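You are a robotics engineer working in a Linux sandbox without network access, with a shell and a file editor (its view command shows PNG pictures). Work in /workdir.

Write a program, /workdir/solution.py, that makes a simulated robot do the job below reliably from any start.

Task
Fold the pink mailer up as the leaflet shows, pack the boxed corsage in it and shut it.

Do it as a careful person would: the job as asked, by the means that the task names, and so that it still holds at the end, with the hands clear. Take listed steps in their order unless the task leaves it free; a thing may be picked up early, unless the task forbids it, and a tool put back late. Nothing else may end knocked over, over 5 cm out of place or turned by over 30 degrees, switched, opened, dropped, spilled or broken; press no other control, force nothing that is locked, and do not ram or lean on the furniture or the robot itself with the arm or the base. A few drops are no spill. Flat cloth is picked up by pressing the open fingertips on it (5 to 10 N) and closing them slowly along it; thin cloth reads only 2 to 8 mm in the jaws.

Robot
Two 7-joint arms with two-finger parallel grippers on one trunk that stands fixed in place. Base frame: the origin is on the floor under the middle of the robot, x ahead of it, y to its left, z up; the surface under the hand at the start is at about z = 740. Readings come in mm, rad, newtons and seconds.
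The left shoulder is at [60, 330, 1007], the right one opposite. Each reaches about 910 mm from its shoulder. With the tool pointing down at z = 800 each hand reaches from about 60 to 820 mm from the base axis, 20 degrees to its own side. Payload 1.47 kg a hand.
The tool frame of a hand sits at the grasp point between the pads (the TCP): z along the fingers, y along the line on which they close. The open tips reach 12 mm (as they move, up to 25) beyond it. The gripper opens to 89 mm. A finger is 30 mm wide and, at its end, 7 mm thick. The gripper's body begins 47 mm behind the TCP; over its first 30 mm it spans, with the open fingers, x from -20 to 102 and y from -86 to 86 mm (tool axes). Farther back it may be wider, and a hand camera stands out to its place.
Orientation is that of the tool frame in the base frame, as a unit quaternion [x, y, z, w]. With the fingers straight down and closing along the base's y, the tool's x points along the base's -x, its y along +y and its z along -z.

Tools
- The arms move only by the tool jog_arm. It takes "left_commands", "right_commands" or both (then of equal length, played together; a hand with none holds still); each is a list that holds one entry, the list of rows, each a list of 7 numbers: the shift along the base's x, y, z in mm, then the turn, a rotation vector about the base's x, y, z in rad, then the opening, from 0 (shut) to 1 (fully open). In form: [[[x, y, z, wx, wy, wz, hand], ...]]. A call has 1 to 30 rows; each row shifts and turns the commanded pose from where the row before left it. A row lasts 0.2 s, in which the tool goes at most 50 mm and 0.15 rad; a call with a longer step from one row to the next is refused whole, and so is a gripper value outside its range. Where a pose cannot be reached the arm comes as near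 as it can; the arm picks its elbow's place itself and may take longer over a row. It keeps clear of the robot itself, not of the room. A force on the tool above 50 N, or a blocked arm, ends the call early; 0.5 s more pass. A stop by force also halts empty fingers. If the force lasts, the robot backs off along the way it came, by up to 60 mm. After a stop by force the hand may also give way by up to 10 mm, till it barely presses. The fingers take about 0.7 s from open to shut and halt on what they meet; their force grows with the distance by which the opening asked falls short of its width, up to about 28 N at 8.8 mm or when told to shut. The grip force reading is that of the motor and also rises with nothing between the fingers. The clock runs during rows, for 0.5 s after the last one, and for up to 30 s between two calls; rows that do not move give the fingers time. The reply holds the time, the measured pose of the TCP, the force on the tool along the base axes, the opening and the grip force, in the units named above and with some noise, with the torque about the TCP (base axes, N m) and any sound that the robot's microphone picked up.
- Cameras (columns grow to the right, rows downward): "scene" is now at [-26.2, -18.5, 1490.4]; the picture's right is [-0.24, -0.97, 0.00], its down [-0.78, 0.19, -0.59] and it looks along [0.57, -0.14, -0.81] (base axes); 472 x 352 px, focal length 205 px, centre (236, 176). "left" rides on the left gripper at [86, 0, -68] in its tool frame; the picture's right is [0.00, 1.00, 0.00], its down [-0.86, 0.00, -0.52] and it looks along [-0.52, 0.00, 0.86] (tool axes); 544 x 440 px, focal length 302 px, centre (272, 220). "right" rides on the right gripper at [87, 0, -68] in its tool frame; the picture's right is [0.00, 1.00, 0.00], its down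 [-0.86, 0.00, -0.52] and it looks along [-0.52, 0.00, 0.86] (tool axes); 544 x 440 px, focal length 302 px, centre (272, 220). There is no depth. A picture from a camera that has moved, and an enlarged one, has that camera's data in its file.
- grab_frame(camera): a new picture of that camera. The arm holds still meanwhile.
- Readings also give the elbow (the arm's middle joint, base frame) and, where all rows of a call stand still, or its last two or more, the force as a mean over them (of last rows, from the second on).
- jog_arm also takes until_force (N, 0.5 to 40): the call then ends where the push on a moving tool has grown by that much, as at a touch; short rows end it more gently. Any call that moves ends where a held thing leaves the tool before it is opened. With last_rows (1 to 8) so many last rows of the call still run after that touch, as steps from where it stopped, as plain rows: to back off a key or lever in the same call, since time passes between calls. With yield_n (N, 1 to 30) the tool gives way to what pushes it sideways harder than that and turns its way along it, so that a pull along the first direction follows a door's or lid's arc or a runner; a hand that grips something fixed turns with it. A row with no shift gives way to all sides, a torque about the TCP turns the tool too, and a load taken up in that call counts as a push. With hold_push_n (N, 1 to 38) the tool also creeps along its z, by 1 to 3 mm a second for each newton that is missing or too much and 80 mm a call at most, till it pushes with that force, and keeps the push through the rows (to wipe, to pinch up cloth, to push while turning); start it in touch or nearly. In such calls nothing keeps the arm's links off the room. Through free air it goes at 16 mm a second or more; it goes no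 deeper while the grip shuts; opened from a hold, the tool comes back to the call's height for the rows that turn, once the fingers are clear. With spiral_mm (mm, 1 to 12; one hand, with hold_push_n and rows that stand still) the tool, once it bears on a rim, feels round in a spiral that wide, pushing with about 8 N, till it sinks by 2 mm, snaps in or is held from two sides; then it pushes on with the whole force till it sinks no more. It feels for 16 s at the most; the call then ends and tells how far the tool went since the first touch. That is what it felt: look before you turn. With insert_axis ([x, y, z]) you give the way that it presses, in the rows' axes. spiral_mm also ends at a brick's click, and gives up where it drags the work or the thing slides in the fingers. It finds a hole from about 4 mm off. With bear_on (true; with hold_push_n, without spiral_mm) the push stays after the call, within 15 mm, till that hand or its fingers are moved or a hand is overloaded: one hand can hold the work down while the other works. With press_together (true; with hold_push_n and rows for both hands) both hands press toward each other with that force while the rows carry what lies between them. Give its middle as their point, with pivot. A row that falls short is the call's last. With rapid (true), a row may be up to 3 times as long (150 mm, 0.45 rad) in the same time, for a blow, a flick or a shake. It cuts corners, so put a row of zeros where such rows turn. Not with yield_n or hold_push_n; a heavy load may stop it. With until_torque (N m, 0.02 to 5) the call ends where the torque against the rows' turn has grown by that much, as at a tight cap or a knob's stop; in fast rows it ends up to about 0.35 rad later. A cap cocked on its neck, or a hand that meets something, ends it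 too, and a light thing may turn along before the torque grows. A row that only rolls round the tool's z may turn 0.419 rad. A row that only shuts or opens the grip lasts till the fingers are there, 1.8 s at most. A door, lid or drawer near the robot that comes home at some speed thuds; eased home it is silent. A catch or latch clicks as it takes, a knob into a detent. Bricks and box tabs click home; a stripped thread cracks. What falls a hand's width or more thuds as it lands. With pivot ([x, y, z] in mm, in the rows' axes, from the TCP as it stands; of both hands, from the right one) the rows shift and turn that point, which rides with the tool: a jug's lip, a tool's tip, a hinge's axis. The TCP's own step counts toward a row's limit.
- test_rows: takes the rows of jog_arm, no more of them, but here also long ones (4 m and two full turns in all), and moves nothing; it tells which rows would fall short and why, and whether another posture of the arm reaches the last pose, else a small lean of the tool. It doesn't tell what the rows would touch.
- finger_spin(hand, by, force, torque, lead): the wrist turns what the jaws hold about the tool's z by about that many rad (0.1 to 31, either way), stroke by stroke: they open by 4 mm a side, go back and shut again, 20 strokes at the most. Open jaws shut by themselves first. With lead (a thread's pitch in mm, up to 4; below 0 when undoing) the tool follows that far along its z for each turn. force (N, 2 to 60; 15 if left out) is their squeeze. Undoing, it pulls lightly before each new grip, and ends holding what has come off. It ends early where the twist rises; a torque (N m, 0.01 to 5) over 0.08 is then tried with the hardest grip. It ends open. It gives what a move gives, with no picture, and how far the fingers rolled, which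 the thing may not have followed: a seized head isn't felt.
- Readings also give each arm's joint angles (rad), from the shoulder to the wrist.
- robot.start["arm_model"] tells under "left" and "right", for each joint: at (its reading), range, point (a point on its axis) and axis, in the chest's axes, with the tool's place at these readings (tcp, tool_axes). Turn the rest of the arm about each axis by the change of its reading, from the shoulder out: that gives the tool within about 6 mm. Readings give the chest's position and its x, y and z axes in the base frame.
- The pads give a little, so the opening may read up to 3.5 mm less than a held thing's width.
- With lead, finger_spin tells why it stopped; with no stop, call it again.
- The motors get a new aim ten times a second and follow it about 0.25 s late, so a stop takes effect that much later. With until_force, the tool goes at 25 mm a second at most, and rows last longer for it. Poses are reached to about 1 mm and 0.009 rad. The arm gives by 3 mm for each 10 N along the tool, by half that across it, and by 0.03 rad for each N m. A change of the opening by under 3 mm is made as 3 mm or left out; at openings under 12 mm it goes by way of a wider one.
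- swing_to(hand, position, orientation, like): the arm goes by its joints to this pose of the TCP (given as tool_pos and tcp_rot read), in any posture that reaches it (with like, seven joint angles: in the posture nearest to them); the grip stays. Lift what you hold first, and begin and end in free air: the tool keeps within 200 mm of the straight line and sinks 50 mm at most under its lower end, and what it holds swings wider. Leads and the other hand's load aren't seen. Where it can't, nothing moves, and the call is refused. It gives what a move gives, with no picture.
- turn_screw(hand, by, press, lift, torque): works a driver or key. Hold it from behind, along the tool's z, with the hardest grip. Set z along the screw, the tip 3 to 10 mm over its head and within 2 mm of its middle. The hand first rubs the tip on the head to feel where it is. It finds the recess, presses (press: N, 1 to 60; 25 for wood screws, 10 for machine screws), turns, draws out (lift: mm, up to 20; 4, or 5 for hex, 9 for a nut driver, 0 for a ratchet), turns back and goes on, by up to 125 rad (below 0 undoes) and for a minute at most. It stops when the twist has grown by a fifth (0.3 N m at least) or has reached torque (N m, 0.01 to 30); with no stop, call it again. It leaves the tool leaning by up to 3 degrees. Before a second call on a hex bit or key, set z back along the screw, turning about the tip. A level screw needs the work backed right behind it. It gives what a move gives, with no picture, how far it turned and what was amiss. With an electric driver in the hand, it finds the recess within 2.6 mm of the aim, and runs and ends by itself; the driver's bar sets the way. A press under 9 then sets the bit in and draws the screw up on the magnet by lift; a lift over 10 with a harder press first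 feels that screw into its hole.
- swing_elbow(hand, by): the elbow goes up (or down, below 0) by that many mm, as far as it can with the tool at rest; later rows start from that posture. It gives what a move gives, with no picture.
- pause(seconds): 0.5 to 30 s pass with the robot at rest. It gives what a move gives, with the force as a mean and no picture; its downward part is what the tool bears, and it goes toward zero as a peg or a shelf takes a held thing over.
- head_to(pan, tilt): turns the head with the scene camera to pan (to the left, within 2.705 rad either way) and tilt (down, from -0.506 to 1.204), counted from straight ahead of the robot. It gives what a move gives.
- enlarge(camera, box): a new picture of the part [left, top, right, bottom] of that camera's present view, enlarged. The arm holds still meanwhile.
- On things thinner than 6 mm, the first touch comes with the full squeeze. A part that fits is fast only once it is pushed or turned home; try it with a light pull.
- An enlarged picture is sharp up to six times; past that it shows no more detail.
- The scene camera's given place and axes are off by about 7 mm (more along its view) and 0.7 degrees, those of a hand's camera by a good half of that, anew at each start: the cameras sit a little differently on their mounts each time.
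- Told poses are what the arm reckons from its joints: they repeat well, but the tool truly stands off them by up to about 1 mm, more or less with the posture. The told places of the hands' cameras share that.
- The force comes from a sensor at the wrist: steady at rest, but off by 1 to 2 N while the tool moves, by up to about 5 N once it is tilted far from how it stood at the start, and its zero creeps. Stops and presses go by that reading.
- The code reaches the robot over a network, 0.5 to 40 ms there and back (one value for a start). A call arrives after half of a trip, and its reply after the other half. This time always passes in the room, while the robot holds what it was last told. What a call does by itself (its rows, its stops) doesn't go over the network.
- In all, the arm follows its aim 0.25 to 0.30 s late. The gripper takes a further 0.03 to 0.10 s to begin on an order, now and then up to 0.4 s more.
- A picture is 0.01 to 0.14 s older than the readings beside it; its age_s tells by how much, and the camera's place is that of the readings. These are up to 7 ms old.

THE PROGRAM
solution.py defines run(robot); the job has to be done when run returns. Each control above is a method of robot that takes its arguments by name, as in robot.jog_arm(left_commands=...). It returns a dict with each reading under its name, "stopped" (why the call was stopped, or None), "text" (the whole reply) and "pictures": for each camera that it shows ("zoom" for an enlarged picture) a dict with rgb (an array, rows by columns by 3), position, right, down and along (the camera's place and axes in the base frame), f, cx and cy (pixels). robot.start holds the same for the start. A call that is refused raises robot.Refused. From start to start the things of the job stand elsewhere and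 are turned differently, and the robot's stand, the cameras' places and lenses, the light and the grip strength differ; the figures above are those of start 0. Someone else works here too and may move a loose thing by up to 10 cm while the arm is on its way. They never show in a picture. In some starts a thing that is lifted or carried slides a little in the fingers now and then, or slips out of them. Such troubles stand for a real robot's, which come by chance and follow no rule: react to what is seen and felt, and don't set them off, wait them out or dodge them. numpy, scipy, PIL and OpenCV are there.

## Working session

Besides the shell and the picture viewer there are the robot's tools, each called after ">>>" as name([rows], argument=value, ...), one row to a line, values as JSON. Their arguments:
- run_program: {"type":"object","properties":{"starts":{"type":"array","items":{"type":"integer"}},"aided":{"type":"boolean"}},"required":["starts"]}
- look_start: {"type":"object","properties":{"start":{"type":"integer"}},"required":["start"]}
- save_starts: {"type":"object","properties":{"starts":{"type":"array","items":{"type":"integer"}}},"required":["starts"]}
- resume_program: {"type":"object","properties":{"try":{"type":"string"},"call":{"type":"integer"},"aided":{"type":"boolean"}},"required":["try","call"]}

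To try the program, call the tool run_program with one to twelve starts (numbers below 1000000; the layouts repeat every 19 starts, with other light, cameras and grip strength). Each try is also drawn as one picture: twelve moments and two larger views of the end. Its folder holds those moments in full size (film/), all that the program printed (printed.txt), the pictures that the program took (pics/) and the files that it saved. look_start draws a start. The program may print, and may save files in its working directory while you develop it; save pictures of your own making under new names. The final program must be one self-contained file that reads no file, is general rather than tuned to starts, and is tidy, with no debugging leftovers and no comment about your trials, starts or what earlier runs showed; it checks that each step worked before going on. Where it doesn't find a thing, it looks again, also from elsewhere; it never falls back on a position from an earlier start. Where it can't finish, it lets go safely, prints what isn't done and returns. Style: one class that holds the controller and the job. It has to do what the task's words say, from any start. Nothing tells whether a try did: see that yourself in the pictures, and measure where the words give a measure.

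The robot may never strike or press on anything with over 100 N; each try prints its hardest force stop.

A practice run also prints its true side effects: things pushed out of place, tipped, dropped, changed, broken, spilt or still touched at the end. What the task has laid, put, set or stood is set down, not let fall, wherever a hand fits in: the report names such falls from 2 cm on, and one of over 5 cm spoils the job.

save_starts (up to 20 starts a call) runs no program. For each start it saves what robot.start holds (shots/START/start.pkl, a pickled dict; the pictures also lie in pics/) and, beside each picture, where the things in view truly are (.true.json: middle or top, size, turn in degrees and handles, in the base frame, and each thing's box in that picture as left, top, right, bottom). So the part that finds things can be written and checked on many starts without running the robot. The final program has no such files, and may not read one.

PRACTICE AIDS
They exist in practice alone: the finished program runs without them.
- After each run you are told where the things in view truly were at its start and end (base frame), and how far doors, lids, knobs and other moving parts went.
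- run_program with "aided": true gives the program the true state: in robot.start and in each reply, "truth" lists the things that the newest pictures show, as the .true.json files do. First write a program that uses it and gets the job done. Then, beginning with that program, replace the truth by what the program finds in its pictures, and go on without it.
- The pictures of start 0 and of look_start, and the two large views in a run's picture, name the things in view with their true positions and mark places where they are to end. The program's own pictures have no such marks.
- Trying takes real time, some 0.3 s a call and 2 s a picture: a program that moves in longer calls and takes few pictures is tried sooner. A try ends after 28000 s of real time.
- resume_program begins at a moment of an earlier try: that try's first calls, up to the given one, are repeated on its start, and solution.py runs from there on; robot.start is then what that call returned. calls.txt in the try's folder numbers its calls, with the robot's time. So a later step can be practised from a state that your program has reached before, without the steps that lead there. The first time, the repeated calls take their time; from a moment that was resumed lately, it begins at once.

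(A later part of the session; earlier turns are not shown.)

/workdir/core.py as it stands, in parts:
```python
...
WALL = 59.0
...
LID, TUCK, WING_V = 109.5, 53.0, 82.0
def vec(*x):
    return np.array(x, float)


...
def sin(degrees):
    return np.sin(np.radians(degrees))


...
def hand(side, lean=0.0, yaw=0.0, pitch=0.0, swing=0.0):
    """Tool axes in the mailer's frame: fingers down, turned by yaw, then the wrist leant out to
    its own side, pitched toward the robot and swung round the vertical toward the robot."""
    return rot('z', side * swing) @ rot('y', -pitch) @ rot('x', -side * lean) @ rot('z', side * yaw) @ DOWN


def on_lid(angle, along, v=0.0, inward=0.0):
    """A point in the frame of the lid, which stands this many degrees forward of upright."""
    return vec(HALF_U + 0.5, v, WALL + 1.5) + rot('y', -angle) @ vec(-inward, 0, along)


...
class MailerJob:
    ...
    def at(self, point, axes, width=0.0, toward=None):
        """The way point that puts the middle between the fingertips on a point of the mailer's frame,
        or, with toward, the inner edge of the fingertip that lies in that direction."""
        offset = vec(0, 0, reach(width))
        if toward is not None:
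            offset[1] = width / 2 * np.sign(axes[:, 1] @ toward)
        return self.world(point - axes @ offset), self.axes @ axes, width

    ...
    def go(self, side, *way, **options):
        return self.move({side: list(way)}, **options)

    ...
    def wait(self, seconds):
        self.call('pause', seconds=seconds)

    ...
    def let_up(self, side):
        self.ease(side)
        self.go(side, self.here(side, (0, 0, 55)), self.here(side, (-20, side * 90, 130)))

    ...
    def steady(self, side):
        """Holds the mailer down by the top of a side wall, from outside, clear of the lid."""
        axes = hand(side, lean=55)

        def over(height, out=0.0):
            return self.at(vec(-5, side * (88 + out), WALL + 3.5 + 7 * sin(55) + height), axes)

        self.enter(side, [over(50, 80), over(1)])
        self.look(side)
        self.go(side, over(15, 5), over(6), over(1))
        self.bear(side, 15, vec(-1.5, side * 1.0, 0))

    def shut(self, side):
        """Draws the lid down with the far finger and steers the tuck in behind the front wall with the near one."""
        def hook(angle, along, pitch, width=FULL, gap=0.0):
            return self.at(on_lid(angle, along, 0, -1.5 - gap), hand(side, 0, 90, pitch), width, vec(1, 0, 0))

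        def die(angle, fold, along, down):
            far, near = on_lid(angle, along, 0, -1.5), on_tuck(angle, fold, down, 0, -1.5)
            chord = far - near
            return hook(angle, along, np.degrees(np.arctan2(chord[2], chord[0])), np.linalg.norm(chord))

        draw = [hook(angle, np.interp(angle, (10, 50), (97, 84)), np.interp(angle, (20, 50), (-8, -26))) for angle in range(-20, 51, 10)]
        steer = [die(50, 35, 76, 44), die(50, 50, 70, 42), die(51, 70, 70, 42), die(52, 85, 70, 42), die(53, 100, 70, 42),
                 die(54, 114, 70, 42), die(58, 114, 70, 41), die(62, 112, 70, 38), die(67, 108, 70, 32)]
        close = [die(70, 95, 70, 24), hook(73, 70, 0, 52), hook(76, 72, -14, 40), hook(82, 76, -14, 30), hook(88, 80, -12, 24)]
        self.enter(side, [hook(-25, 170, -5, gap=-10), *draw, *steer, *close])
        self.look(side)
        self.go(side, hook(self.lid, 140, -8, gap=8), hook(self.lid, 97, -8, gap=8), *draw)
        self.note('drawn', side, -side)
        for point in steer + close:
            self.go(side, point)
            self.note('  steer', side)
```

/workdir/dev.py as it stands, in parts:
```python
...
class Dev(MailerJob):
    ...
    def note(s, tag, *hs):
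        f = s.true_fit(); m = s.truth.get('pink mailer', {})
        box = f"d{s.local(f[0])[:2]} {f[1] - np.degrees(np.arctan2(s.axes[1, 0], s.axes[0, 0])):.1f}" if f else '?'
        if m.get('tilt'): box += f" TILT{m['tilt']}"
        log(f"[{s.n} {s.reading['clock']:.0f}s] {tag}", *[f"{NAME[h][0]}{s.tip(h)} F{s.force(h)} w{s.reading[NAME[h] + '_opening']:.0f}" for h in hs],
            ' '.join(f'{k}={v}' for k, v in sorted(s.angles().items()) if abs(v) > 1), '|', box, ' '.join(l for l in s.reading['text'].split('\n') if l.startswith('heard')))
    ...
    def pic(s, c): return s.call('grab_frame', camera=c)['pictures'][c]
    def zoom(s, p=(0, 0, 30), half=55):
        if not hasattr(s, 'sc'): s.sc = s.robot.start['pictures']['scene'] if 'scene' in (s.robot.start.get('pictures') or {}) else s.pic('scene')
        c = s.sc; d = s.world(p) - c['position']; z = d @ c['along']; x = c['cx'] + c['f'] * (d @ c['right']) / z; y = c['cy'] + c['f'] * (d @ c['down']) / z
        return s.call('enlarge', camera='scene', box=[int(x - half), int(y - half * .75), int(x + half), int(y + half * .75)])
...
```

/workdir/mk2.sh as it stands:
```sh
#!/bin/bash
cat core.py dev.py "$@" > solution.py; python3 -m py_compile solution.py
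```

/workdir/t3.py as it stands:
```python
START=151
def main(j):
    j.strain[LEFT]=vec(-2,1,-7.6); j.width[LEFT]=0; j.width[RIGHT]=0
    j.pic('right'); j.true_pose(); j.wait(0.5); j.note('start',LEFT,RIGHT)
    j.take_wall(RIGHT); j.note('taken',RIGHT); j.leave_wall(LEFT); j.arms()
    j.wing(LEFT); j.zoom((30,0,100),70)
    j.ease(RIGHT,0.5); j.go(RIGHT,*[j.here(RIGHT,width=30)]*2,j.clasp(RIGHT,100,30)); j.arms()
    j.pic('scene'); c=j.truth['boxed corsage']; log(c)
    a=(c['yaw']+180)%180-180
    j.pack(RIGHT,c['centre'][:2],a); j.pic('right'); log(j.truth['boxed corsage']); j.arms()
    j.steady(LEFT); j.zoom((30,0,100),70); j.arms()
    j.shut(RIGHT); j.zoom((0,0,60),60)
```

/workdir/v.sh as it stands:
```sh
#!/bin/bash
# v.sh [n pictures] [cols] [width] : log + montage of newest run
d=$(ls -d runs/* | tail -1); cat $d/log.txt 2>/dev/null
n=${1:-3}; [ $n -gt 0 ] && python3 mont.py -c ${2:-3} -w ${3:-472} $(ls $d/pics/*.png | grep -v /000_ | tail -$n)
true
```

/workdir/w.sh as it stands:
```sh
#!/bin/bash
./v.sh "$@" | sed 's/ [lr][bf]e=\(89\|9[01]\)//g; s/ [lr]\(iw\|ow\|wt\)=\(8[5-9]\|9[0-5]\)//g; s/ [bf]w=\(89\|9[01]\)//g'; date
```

```bash
cd /workdir && ./w.sh 6 | tail -n +11
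```

```text
{'name': 'boxed corsage', 'centre': [502.0, -124.0, 757.0], 'size': [94.0, 54.0, 34.0], 'yaw': 157.0, 'tilt': 0, 'foot_top_z': [740.0, 774.0]}
[174 355s] corsage held r[  93.7 -248.6   16.9] F[ 0.2  0.  -0.1] w54 lid=-24 llw=88 rlw=86 tf=53 | d[0.2 3.2] 0.5 
[176 361s] corsage down r[-7.5 -0.7 19.5] F[ 0.3 -0.3  0.2] w54 lid=-24 llw=88 rlw=86 tf=53 | d[0.2 3.2] 0.5 
[177 363s] corsage in r[-45.   -0.1 110.8] F[ 0.2 -0.3 -0.4] w61 lid=-24 llw=88 rlw=86 tf=53 | d[0.2 3.2] 0.5 
{'name': 'boxed corsage', 'centre': [402.0, 124.0, 760.0], 'size': [94.0, 54.0, 34.0], 'yaw': 90.0, 'tilt': 0, 'foot_top_z': [743.0, 777.0]}
    left elbow [ 263.9  392.1 1214. ] q [ -12.   36.  -23.  112.   60.  109. -134.]
    right elbow [ 119.1 -185.9 1261.1] q [ 75.  22. -21. 107.   9.  53. -39.]
[178 363s] plan left stay 7.60 best 0.00 [ 102.   -7. -127.  139.   45.   72.  127.] lid=-24 llw=88 rlw=86 tf=53 | d[0.2 3.2] 0.5 
[183 373s] pressed l[-5.2 88.2 64.9] F[ 0.4 -1.3 13.7] w0 lid=-24 llw=88 rlw=86 tf=53 | d[-0.   0.2] -0.1 TILT1 
    left elbow [ 135.   430.  1277.2] q [ 105.  -18. -118.  147.   50.   52.  126.]
    right elbow [ 119.  -185.9 1260.8] q [ 75.  22. -21. 107.   9.  53. -39.]
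[187 377s] drawn r[-46.5   0.3 136.8] F[ 1.1 -0.3  2.2] w89 l[-5.4 87.7 64.9] F[ 0.  -2.1 14.3] w0 lid=47 llw=88 rlw=88 tf=47 | d[-0.2  0.2] -0.2 
[188 378s]   steer r[-35.7  -0.1 124.1] F[0.5 0.3 1.9] w75 lid=48 llw=88 rlw=88 tf=47 | d[-0.2  0.2] -0.2 
[189 379s]   steer r[-32.1   0.4 116.6] F[0.3 0.4 2.2] w76 lid=48 llw=88 rlw=88 tf=53 | d[-0.2  0.2] -0.2 
[190 380s]   steer r[-31.4   0.4 107.9] F[-0.1 -0.2  1.4] w69 lid=49 llw=88 rlw=88 tf=70 | d[-0.2  0.2] -0.2 
[191 381s]   steer r[-29.7   0.7 101.6] F[-0.6  0.2  1.4] w62 lid=52 llw=88 rlw=88 tf=82 | d[-0.2  0.2] -0.2 
[192 382s]   steer r[-26.3   0.8  97.3] F[-1.7 -0.2  1.7] w55 lid=54 llw=88 rlw=88 tf=97 | d[-0.2  0.2] -0.2 
[193 383s]   steer r[-23.    0.6  94.7] F[-2.9  0.3  2.4] w48 lid=55 llw=88 rlw=88 tf=110 | d[-0.   0.4] 0.0 
[194 384s]   steer r[-23.9   0.3  89.4] F[-2.4  0.6  1.8] w48 lid=57 llw=88 rlw=88 tf=111 | d[-0.   0.4] 0.0 
[195 384s]   steer r[-25.3   0.5  86.2] F[-2.7 -1.   4.4] w46 lid=59 llw=88 rlw=88 tf=111 | d[-0.   0.4] 0.0 
[196 385s]   steer r[-28.1   0.5  82.2] F[-3.4 -1.4  4.7] w46 lid=64 llw=88 rlw=88 tf=106 | d[-0.   0.4] 0.0 
[197 386s]   steer r[-29.7   0.5  82.8] F[0.8 0.6 3.7] w45 lid=66 llw=88 rlw=88 tf=103 | d[-0.   0.4] 0.0 
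[198 387s]   steer r[-33.7  -0.3  84. ] F[ 1.5 -0.3  3.5] w52 lid=69 llw=88 rlw=88 tf=103 | d[-0.   0.4] 0.0 
[199 388s]   steer r[-30.8  -0.3  85.1] F[ 0.8 -0.4  2.7] w40 lid=74 llw=88 rlw=89 tf=101 | d[-0.8  0.2] -0.4 
[200 389s]   steer r[-33.3  -0.3  75.7] F[ 1.1 -0.7  1.2] w30 lid=82 llw=89 rlw=89 tf=97 | d[-0.8  0.2] -0.4 
[201 390s]   steer r[-35.   -0.1  67.7] F[0.3 0.4 2. ] w23 lid=87 llw=89 rlw=89 tf=92 | d[-0.8  0.2] -0.4 
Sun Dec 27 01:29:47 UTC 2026
```

View /workdir/pics/z.png

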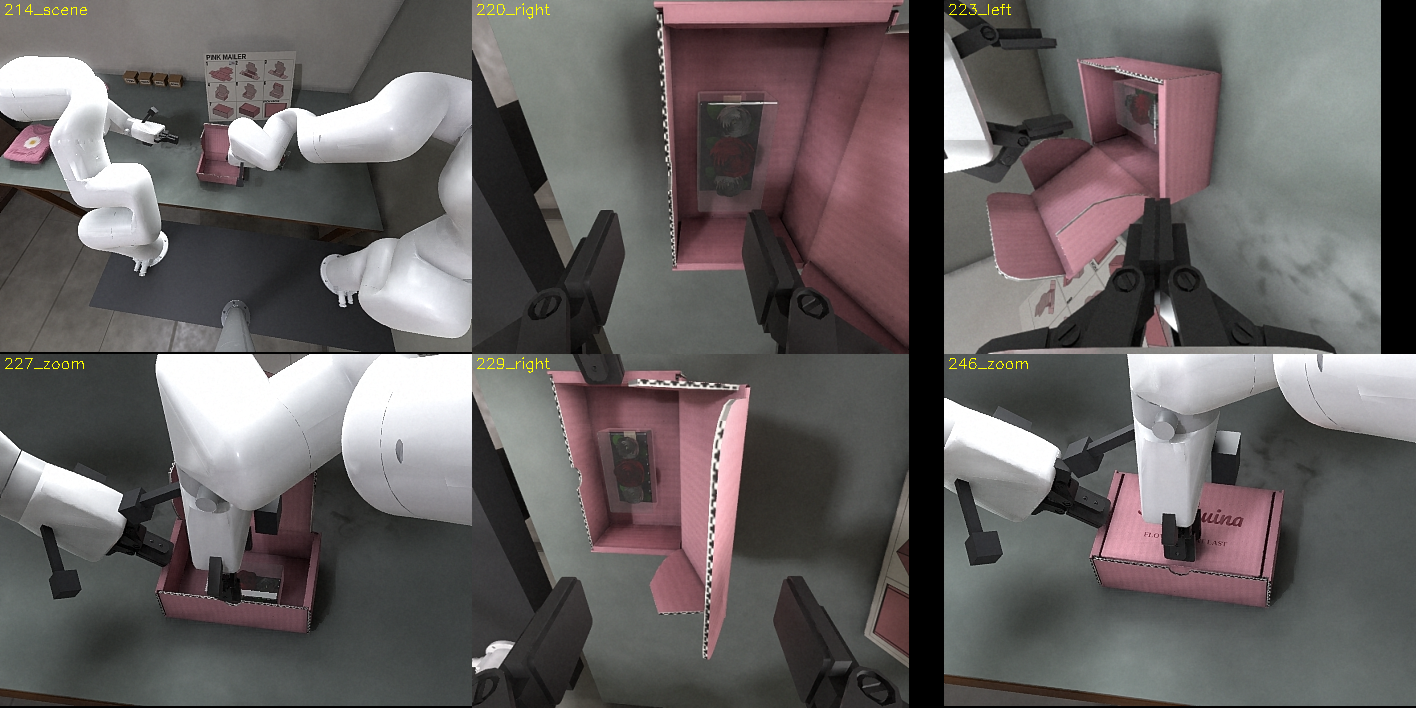

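```bash
cd /workdir
python3 - <<'E'
s=open('core.py').read()
a=s.index("        for point in steer + close:")
s=s[:a]+'''        self.go(side, *steer)
        self.note('steered', side, -side)
        self.go(side, *close, press(4), press(3))
        self.note('closed', side, -side)
        self.go(side, press(-9), step=2, until_force=5)
        self.note('home', side, -side)
        self.let_up(-side)
        self.wait(6)
        self.note('held', side)
        self.go(side, press(30), self.at(vec(-20, side * 160, 160), hand(side, 10, 90)))
'''
s=s.replace('''        draw = [hook(''','''        def press(height):
            return self.at(vec(-35, side * 15, WALL + 3 + height), hand(side, 5, 90))

        draw = [hook(''')
s=s.replace("self.at(on_lid(angle, along, 0, -1.5 - gap)","self.at(on_lid(angle, along, side * 15, -1.5 - gap)")
s=s.replace("axes = hand(side, lean=55)","axes = hand(side, lean=62)").replace("7 * sin(55)","7 * sin(62)")
open('core.py','w').write(s)
E
cat >> t3.py <<'E'
    j.pic('right'); j.note('free'); j.wait(10); j.note('10s'); j.wait(20); j.note('30s'); j.zoom((0,0,60),40)
E
./mk2.sh t3.py
```

```text
(no output)
```

>>> resume_program(try="runs/072_start3", call=151, aided=true)

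```text
start 3: the program ran to its end; ended at 427 s after 48 calls; force stops 0; side effects: none; picture: runs/075_start3/film.png
truly, at the start (base frame, mm): pink mailer middle [344.0, 89.0, 741.0], turned -97.0 degrees; boxed corsage middle [502.0, -124.0, 757.0], turned 157.0 degrees; pink mailer inside top [348.0, 88.0, 743.0], turned -97.0 degrees; pink mailer right back ear middle [413.0, -36.0, 741.0], turned to 0.0 degrees (shut 90.0, open 0.0); pink mailer right lid wing middle [501.0, -35.0, 741.0], turned to 0.0 degrees (shut 90.0, open 0.0); pink mailer right inner wall middle [320.0, -98.0, 741.0], turned to 0.0 degrees (shut 90.0, open 0.0); pink mailer right wall top middle [324.0, -66.0, 741.0], turned to 0.0 degrees (shut 90.0, open 0.0); pink mailer right outer wall middle [328.0, -33.0, 741.0], turned to -0.0 degrees (shut 90.0, open 0.0); pink mailer left inner wall middle [367.0, 275.0, 741.0], turned to 0.0 degrees (shut 90.0, open 0.0); pink mailer left wall top middle [363.0, 243.0, 741.0], turned to 0.0 degrees (shut 90.0, open 0.0); pink mailer left outer wall middle [359.0, 211.0, 741.0], turned to -0.0 degrees (shut 90.0, open 0.0); pink mailer left back ear middle [442.0, 192.0, 741.0], turned to 0.0 degrees (shut 90.0, open 0.0); pink mailer left front ear middle [274.0, 213.0, 741.0], turned to -0.0 degrees (shut 90.0, open 0.0); pink mailer lid middle [513.0, 67.0, 741.0], turned to -0.0 degrees (shut 90.0, open 0.0); pink mailer back wall middle [429.0, 78.0, 741.0], turned to -0.0 degrees (shut 90.0, open 0.0); pink mailer left lid wing middle [527.0, 170.0, 741.0], turned to 0.0 degrees (shut 90.0, open 0.0)
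truly, at the end (base frame, mm): pink mailer middle [410.0, 129.0, 741.0], turned -91.0 degrees; boxed corsage middle [401.0, 124.0, 760.0], turned 90.0 degrees; pink mailer right wall top middle [409.0, 38.0, 801.0], turned to 85.9 degrees (shut 90.0, open 0.0); pink mailer right outer wall middle [409.0, 35.0, 771.0], turned to 89.5 degrees (shut 90.0, open 0.0); pink mailer right lid wing middle [409.0, 46.0, 776.0], turned to 89.0 degrees (shut 90.0, open 0.0); pink mailer right front ear middle [377.0, 39.0, 770.0], turned to 89.5 degrees (shut 90.0, open 0.0); pink mailer right inner wall middle [409.0, 42.0, 772.0], turned to 93.4 degrees (shut 90.0, open 0.0); pink mailer right back ear middle [440.0, 38.0, 769.0], turned to 89.5 degrees (shut 90.0, open 0.0); pink mailer left wall top middle [411.0, 219.0, 801.0], turned to 87.5 degrees (shut 90.0, open 0.0); pink mailer lid middle [410.0, 129.0, 798.0], turned to 91.3 degrees (shut 90.0, open 0.0); pink mailer left outer wall middle [411.0, 222.0, 771.0], turned to 89.5 degrees (shut 90.0, open 0.0); pink mailer left lid wing middle [411.0, 211.0, 777.0], turned to 89.0 degrees (shut 90.0, open 0.0); pink mailer left inner wall middle [411.0, 215.0, 772.0], turned to 91.8 degrees (shut 90.0, open 0.0); pink mailer front wall middle [353.0, 129.0, 771.0], turned to 89.3 degrees (shut 90.0, open 0.0); pink mailer tuck flap middle [356.0, 129.0, 770.0], turned to 88.3 degrees (shut 90.0, open 0.0); pink mailer back wall middle [466.0, 128.0, 771.0], turned to 91.1 degrees (shut 90.0, open 0.0)
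truly, parts that move: pink mailer right back ear turns from 90 (shut) to 0 (open) degrees: 0 at the start, 0 to 89.5 on the way, 89.5 at the end; pink mailer right lid wing turns from 90 (shut) to 0 (open) degrees: 0 at the start, 0 to 89 on the way, 89 at the end; pink mailer right inner wall turns from 90 (shut) to 0 (open) degrees: 0 at the start, 0 to 93.4 on the way, 93.4 at the end; pink mailer right wall top turns from 90 (shut) to 0 (open) degrees: 0 at the start, 0 to 87.8 on the way, 85.9 at the end; pink mailer right outer wall turns from 90 (shut) to 0 (open) degrees: -0 at the start, -0 to 90 on the way, 89.5 at the end; pink mailer left inner wall turns from 90 (shut) to 0 (open) degrees: 0 at the start, 0 to 91.8 on the way, 91.8 at the end; pink mailer left wall top turns from 90 (shut) to 0 (open) degrees: 0 at the start, 0 to 89 on the way, 87.5 at the end; pink mailer left outer wall turns from 90 (shut) to 0 (open) degrees: -0 at the start, -0 to 90 on the way, 89.5 at the end
```

```bash
cd /workdir && ./w.sh 2 2 600 | tail -n 12
```

```text
[183 373s] pressed l[-5.7 88.2 65.5] F[ 1.4 -0.9 15.4] w0 lid=-24 llw=88 rlw=86 tf=53 | d[-0.   0.2] -0.1 TILT1 
    left elbow [ 132.   498.1 1241.9] q [  98.  -33. -115.  145.   41.   49.  128.]
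    right elbow [ 119.1 -185.9 1261.1] q [ 75.  22. -21. 106.   9.  53. -39.]
[187 377s] drawn r[-46.8 -14.9 136.3] F[0.5 0.5 2.2] w89 l[-6.3 87.6 65.5] F[ 1.2 -0.7 15.6] w0 lid=47 llw=88 rlw=88 tf=46 | d[-0.6  0.2] -0.2 
[188 380s] steered r[-29.3 -14.3  82.9] F[-2.8 -0.8  4.9] w47 l[-6.3 87.7 65.5] F[ 0.9 -0.5 15.8] w0 lid=63 llw=88 rlw=88 tf=105 | d[-0.2  0.2] -0.2 
[189 383s] closed r[-35.3 -14.9  65.5] F[ 0.8 -0.7  1.6] w0 l[-6.3 87.7 65.5] F[ 1.5 -0.3 15.6] w0 lid=88 llw=89 rlw=89 tf=92 | d[-0.6  0.2] -0.2 
[190 385s] home r[-35.5 -15.1  59.7] F[0.7 0.1 1.3] w0 l[-6.3 87.7 65.5] F[ 1.5 -0.4 15.5] w0 lid=91 llw=89 rlw=89 tf=88 | d[-0.6  0.2] -0.2 
[193 394s] held r[-35.4 -14.9  59.7] F[ 0.3 -0.7  1. ] w0 lid=91 llw=89 rlw=89 tf=88 | d[-0.7  0.3] -0.1 
[196 396s] free lid=91 llw=89 rlw=89 tf=88 | d[-0.5  0.4] -0.2 
[197 406s] 10s lid=91 llw=89 rlw=89 tf=88 | d[-0.5  0.4] -0.2 
[198 427s] 30s lid=91 llw=89 rlw=89 tf=88 | d[-0.5  0.4] -0.2 
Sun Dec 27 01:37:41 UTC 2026
```

View /workdir/pics/z.png

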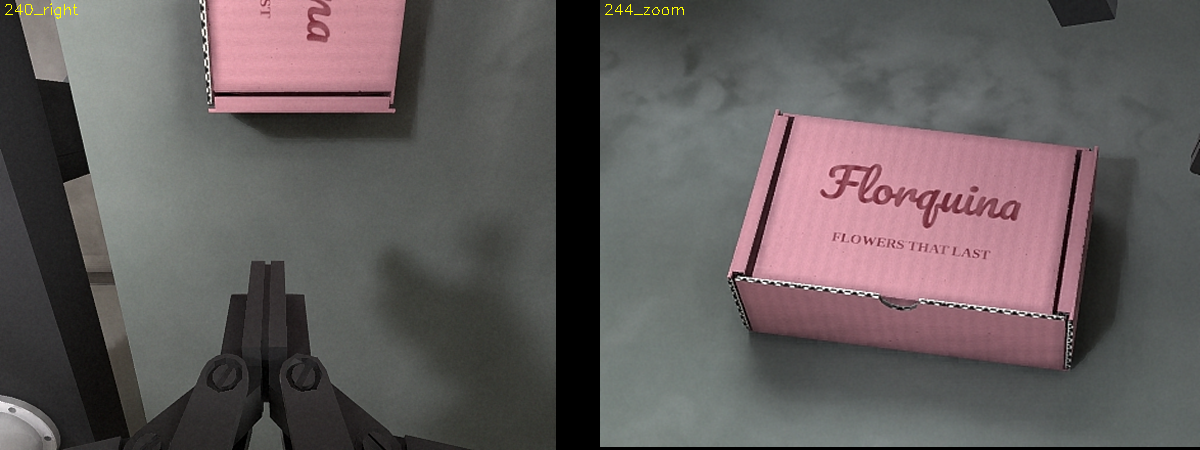

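```bash
cd /workdir
cp core.py core_v1.py; cat rect.py room.py; cat mont.py; ls pics start0/pics shots/3/pics; cat shots/3/pics/000_scene.json
```

```text
import json, cv2, numpy as np, pickle, sys
def load(f):
    c=json.load(open(f[:-4]+'.json')); c={k:np.array(v) for k,v in c.items()}; c['rgb']=cv2.imread(f)[:,:,::-1]; return c
def proj(c,P):
    d=P-c['position']; z=d@c['along']
    return np.stack([c['cx']+c['f']*(d@c['right'])/z, c['cy']+c['f']*(d@c['down'])/z],-1)
if __name__=='__main__':
    x,y,a=pickle.load(open('poses.pkl','rb'))[7]
    S=3.2
    us=np.arange(290,-130,-1/S); vs=np.arange(230,-230,-1/S)
    V,U=np.meshgrid(vs,us)
    P=np.stack([x+U*np.cos(a)-V*np.sin(a),y+U*np.sin(a)+V*np.cos(a),0*U+743],-1)
    c=load('runs/003_start7/pics/008_zoom.png')
    m=proj(c,P).astype(np.float32)
    im=cv2.remap(np.ascontiguousarray(c['rgb'][:,:,::-1]),m[...,0]-.5,m[...,1]-.5,cv2.INTER_CUBIC)
    for u in range(-120,290,20):
        r=int((290-u)*S); cv2.line(im,(0,r),(im.shape[1],r),(255,255,0) if u%100==0 else (90,90,60),1); cv2.putText(im,str(u),(0,r),0,.45,(0,255,255))
    for v in range(-220,230,20):
        r=int((230-v)*S); cv2.line(im,(r,0),(r,im.shape[0]),(255,255,0) if v%100==0 else (90,90,60),1); cv2.putText(im,str(v),(r,12),0,.45,(0,255,255))
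    cv2.imwrite('pics/z.png',im)
import pickle, json, numpy as np, cv2
from rect import proj
ims=[]
for i in range(19):
    s=pickle.load(open(f'shots/{i}/start.pkl','rb')); c=s['pictures']['scene']
    S=0.33
    xs=np.arange(1100,100,-1/S); ys=np.arange(550,-850,-1/S)
    Y,X=np.meshgrid(ys,xs)
    m=proj(c,np.stack([X,Y,0*X+740],-1)).astype(np.float32)
    im=cv2.remap(np.ascontiguousarray(c['rgb'][:,:,::-1]),m[...,0]-.5,m[...,1]-.5,cv2.INTER_LINEAR)
    im=np.clip(im*(110/np.median(im)),0,255).astype(np.uint8)
    for u in range(200,1100,200):
        r=int((1100-u)*S); im[r,::4]=(255,255,0); cv2.putText(im,str(u),(0,r),0,.35,(0,255,255))
    for v in range(-800,550,200):
        r=int((550-v)*S); im[::4,r]=(255,255,0); cv2.putText(im,str(v),(r,12),0,.35,(0,255,255))
    cv2.putText(im,str(i),(10,40),0,.8,(0,0,255),2)
    ims.append(im)
ims.append(0*im)
cv2.imwrite('pics/z.png',np.vstack([np.hstack(ims[i*4:i*4+4]) for i in range(5)]))
import cv2, glob, sys, numpy as np, os
def mont(fs, out, cols=3, size=(544,440)):
    ims=[]
    for f in fs:
        im=cv2.imread(f)
        h,w=im.shape[:2]; s=min(size[0]/w,size[1]/h)
        im=cv2.resize(im,(int(w*s),int(h*s)),interpolation=cv2.INTER_AREA if s<1 else cv2.INTER_CUBIC)
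        c=np.zeros((size[1],size[0],3),np.uint8); c[:im.shape[0],:im.shape[1]]=im
        cv2.putText(c,os.path.basename(f)[:-4],(3,14),0,0.5,(0,255,255),1)
        ims.append(c)
    while len(ims)%cols: ims.append(np.zeros_like(ims[0]))
    cv2.imwrite(out, np.vstack([np.hstack(ims[i:i+cols]) for i in range(0,len(ims),cols)]))
if __name__=='__main__':
    import argparse
    p=argparse.ArgumentParser(); p.add_argument('files',nargs='+'); p.add_argument('-c',type=int,default=3); p.add_argument('-w',type=int,default=472); p.add_argument('-r',type=float,default=0.75); p.add_argument('-o',default='pics/z.png')
    a=p.parse_args(); mont(a.files,a.o,a.c,(a.w,int(a.w*a.r)))
pics:
z.png

shots/3/pics:
000_left.json
000_left.png
000_left.true.json
000_right.json
000_right.png
000_right.true.json
000_scene.json
000_scene.png
000_scene.true.json

start0/pics:
000_left.json
000_left.png
000_right.json
000_right.png
000_scene.json
000_scene.png
{"position": [-31.0, 8.1, 1483.3], "right": [0.1129, -0.9936, 0.0], "down": [-0.8548, -0.0971, -0.5097], "along": [0.5065, 0.0575, -0.8603], "f": 193.8, "cx": 236.0, "cy": 176.0, "age_s": 0.088}
```

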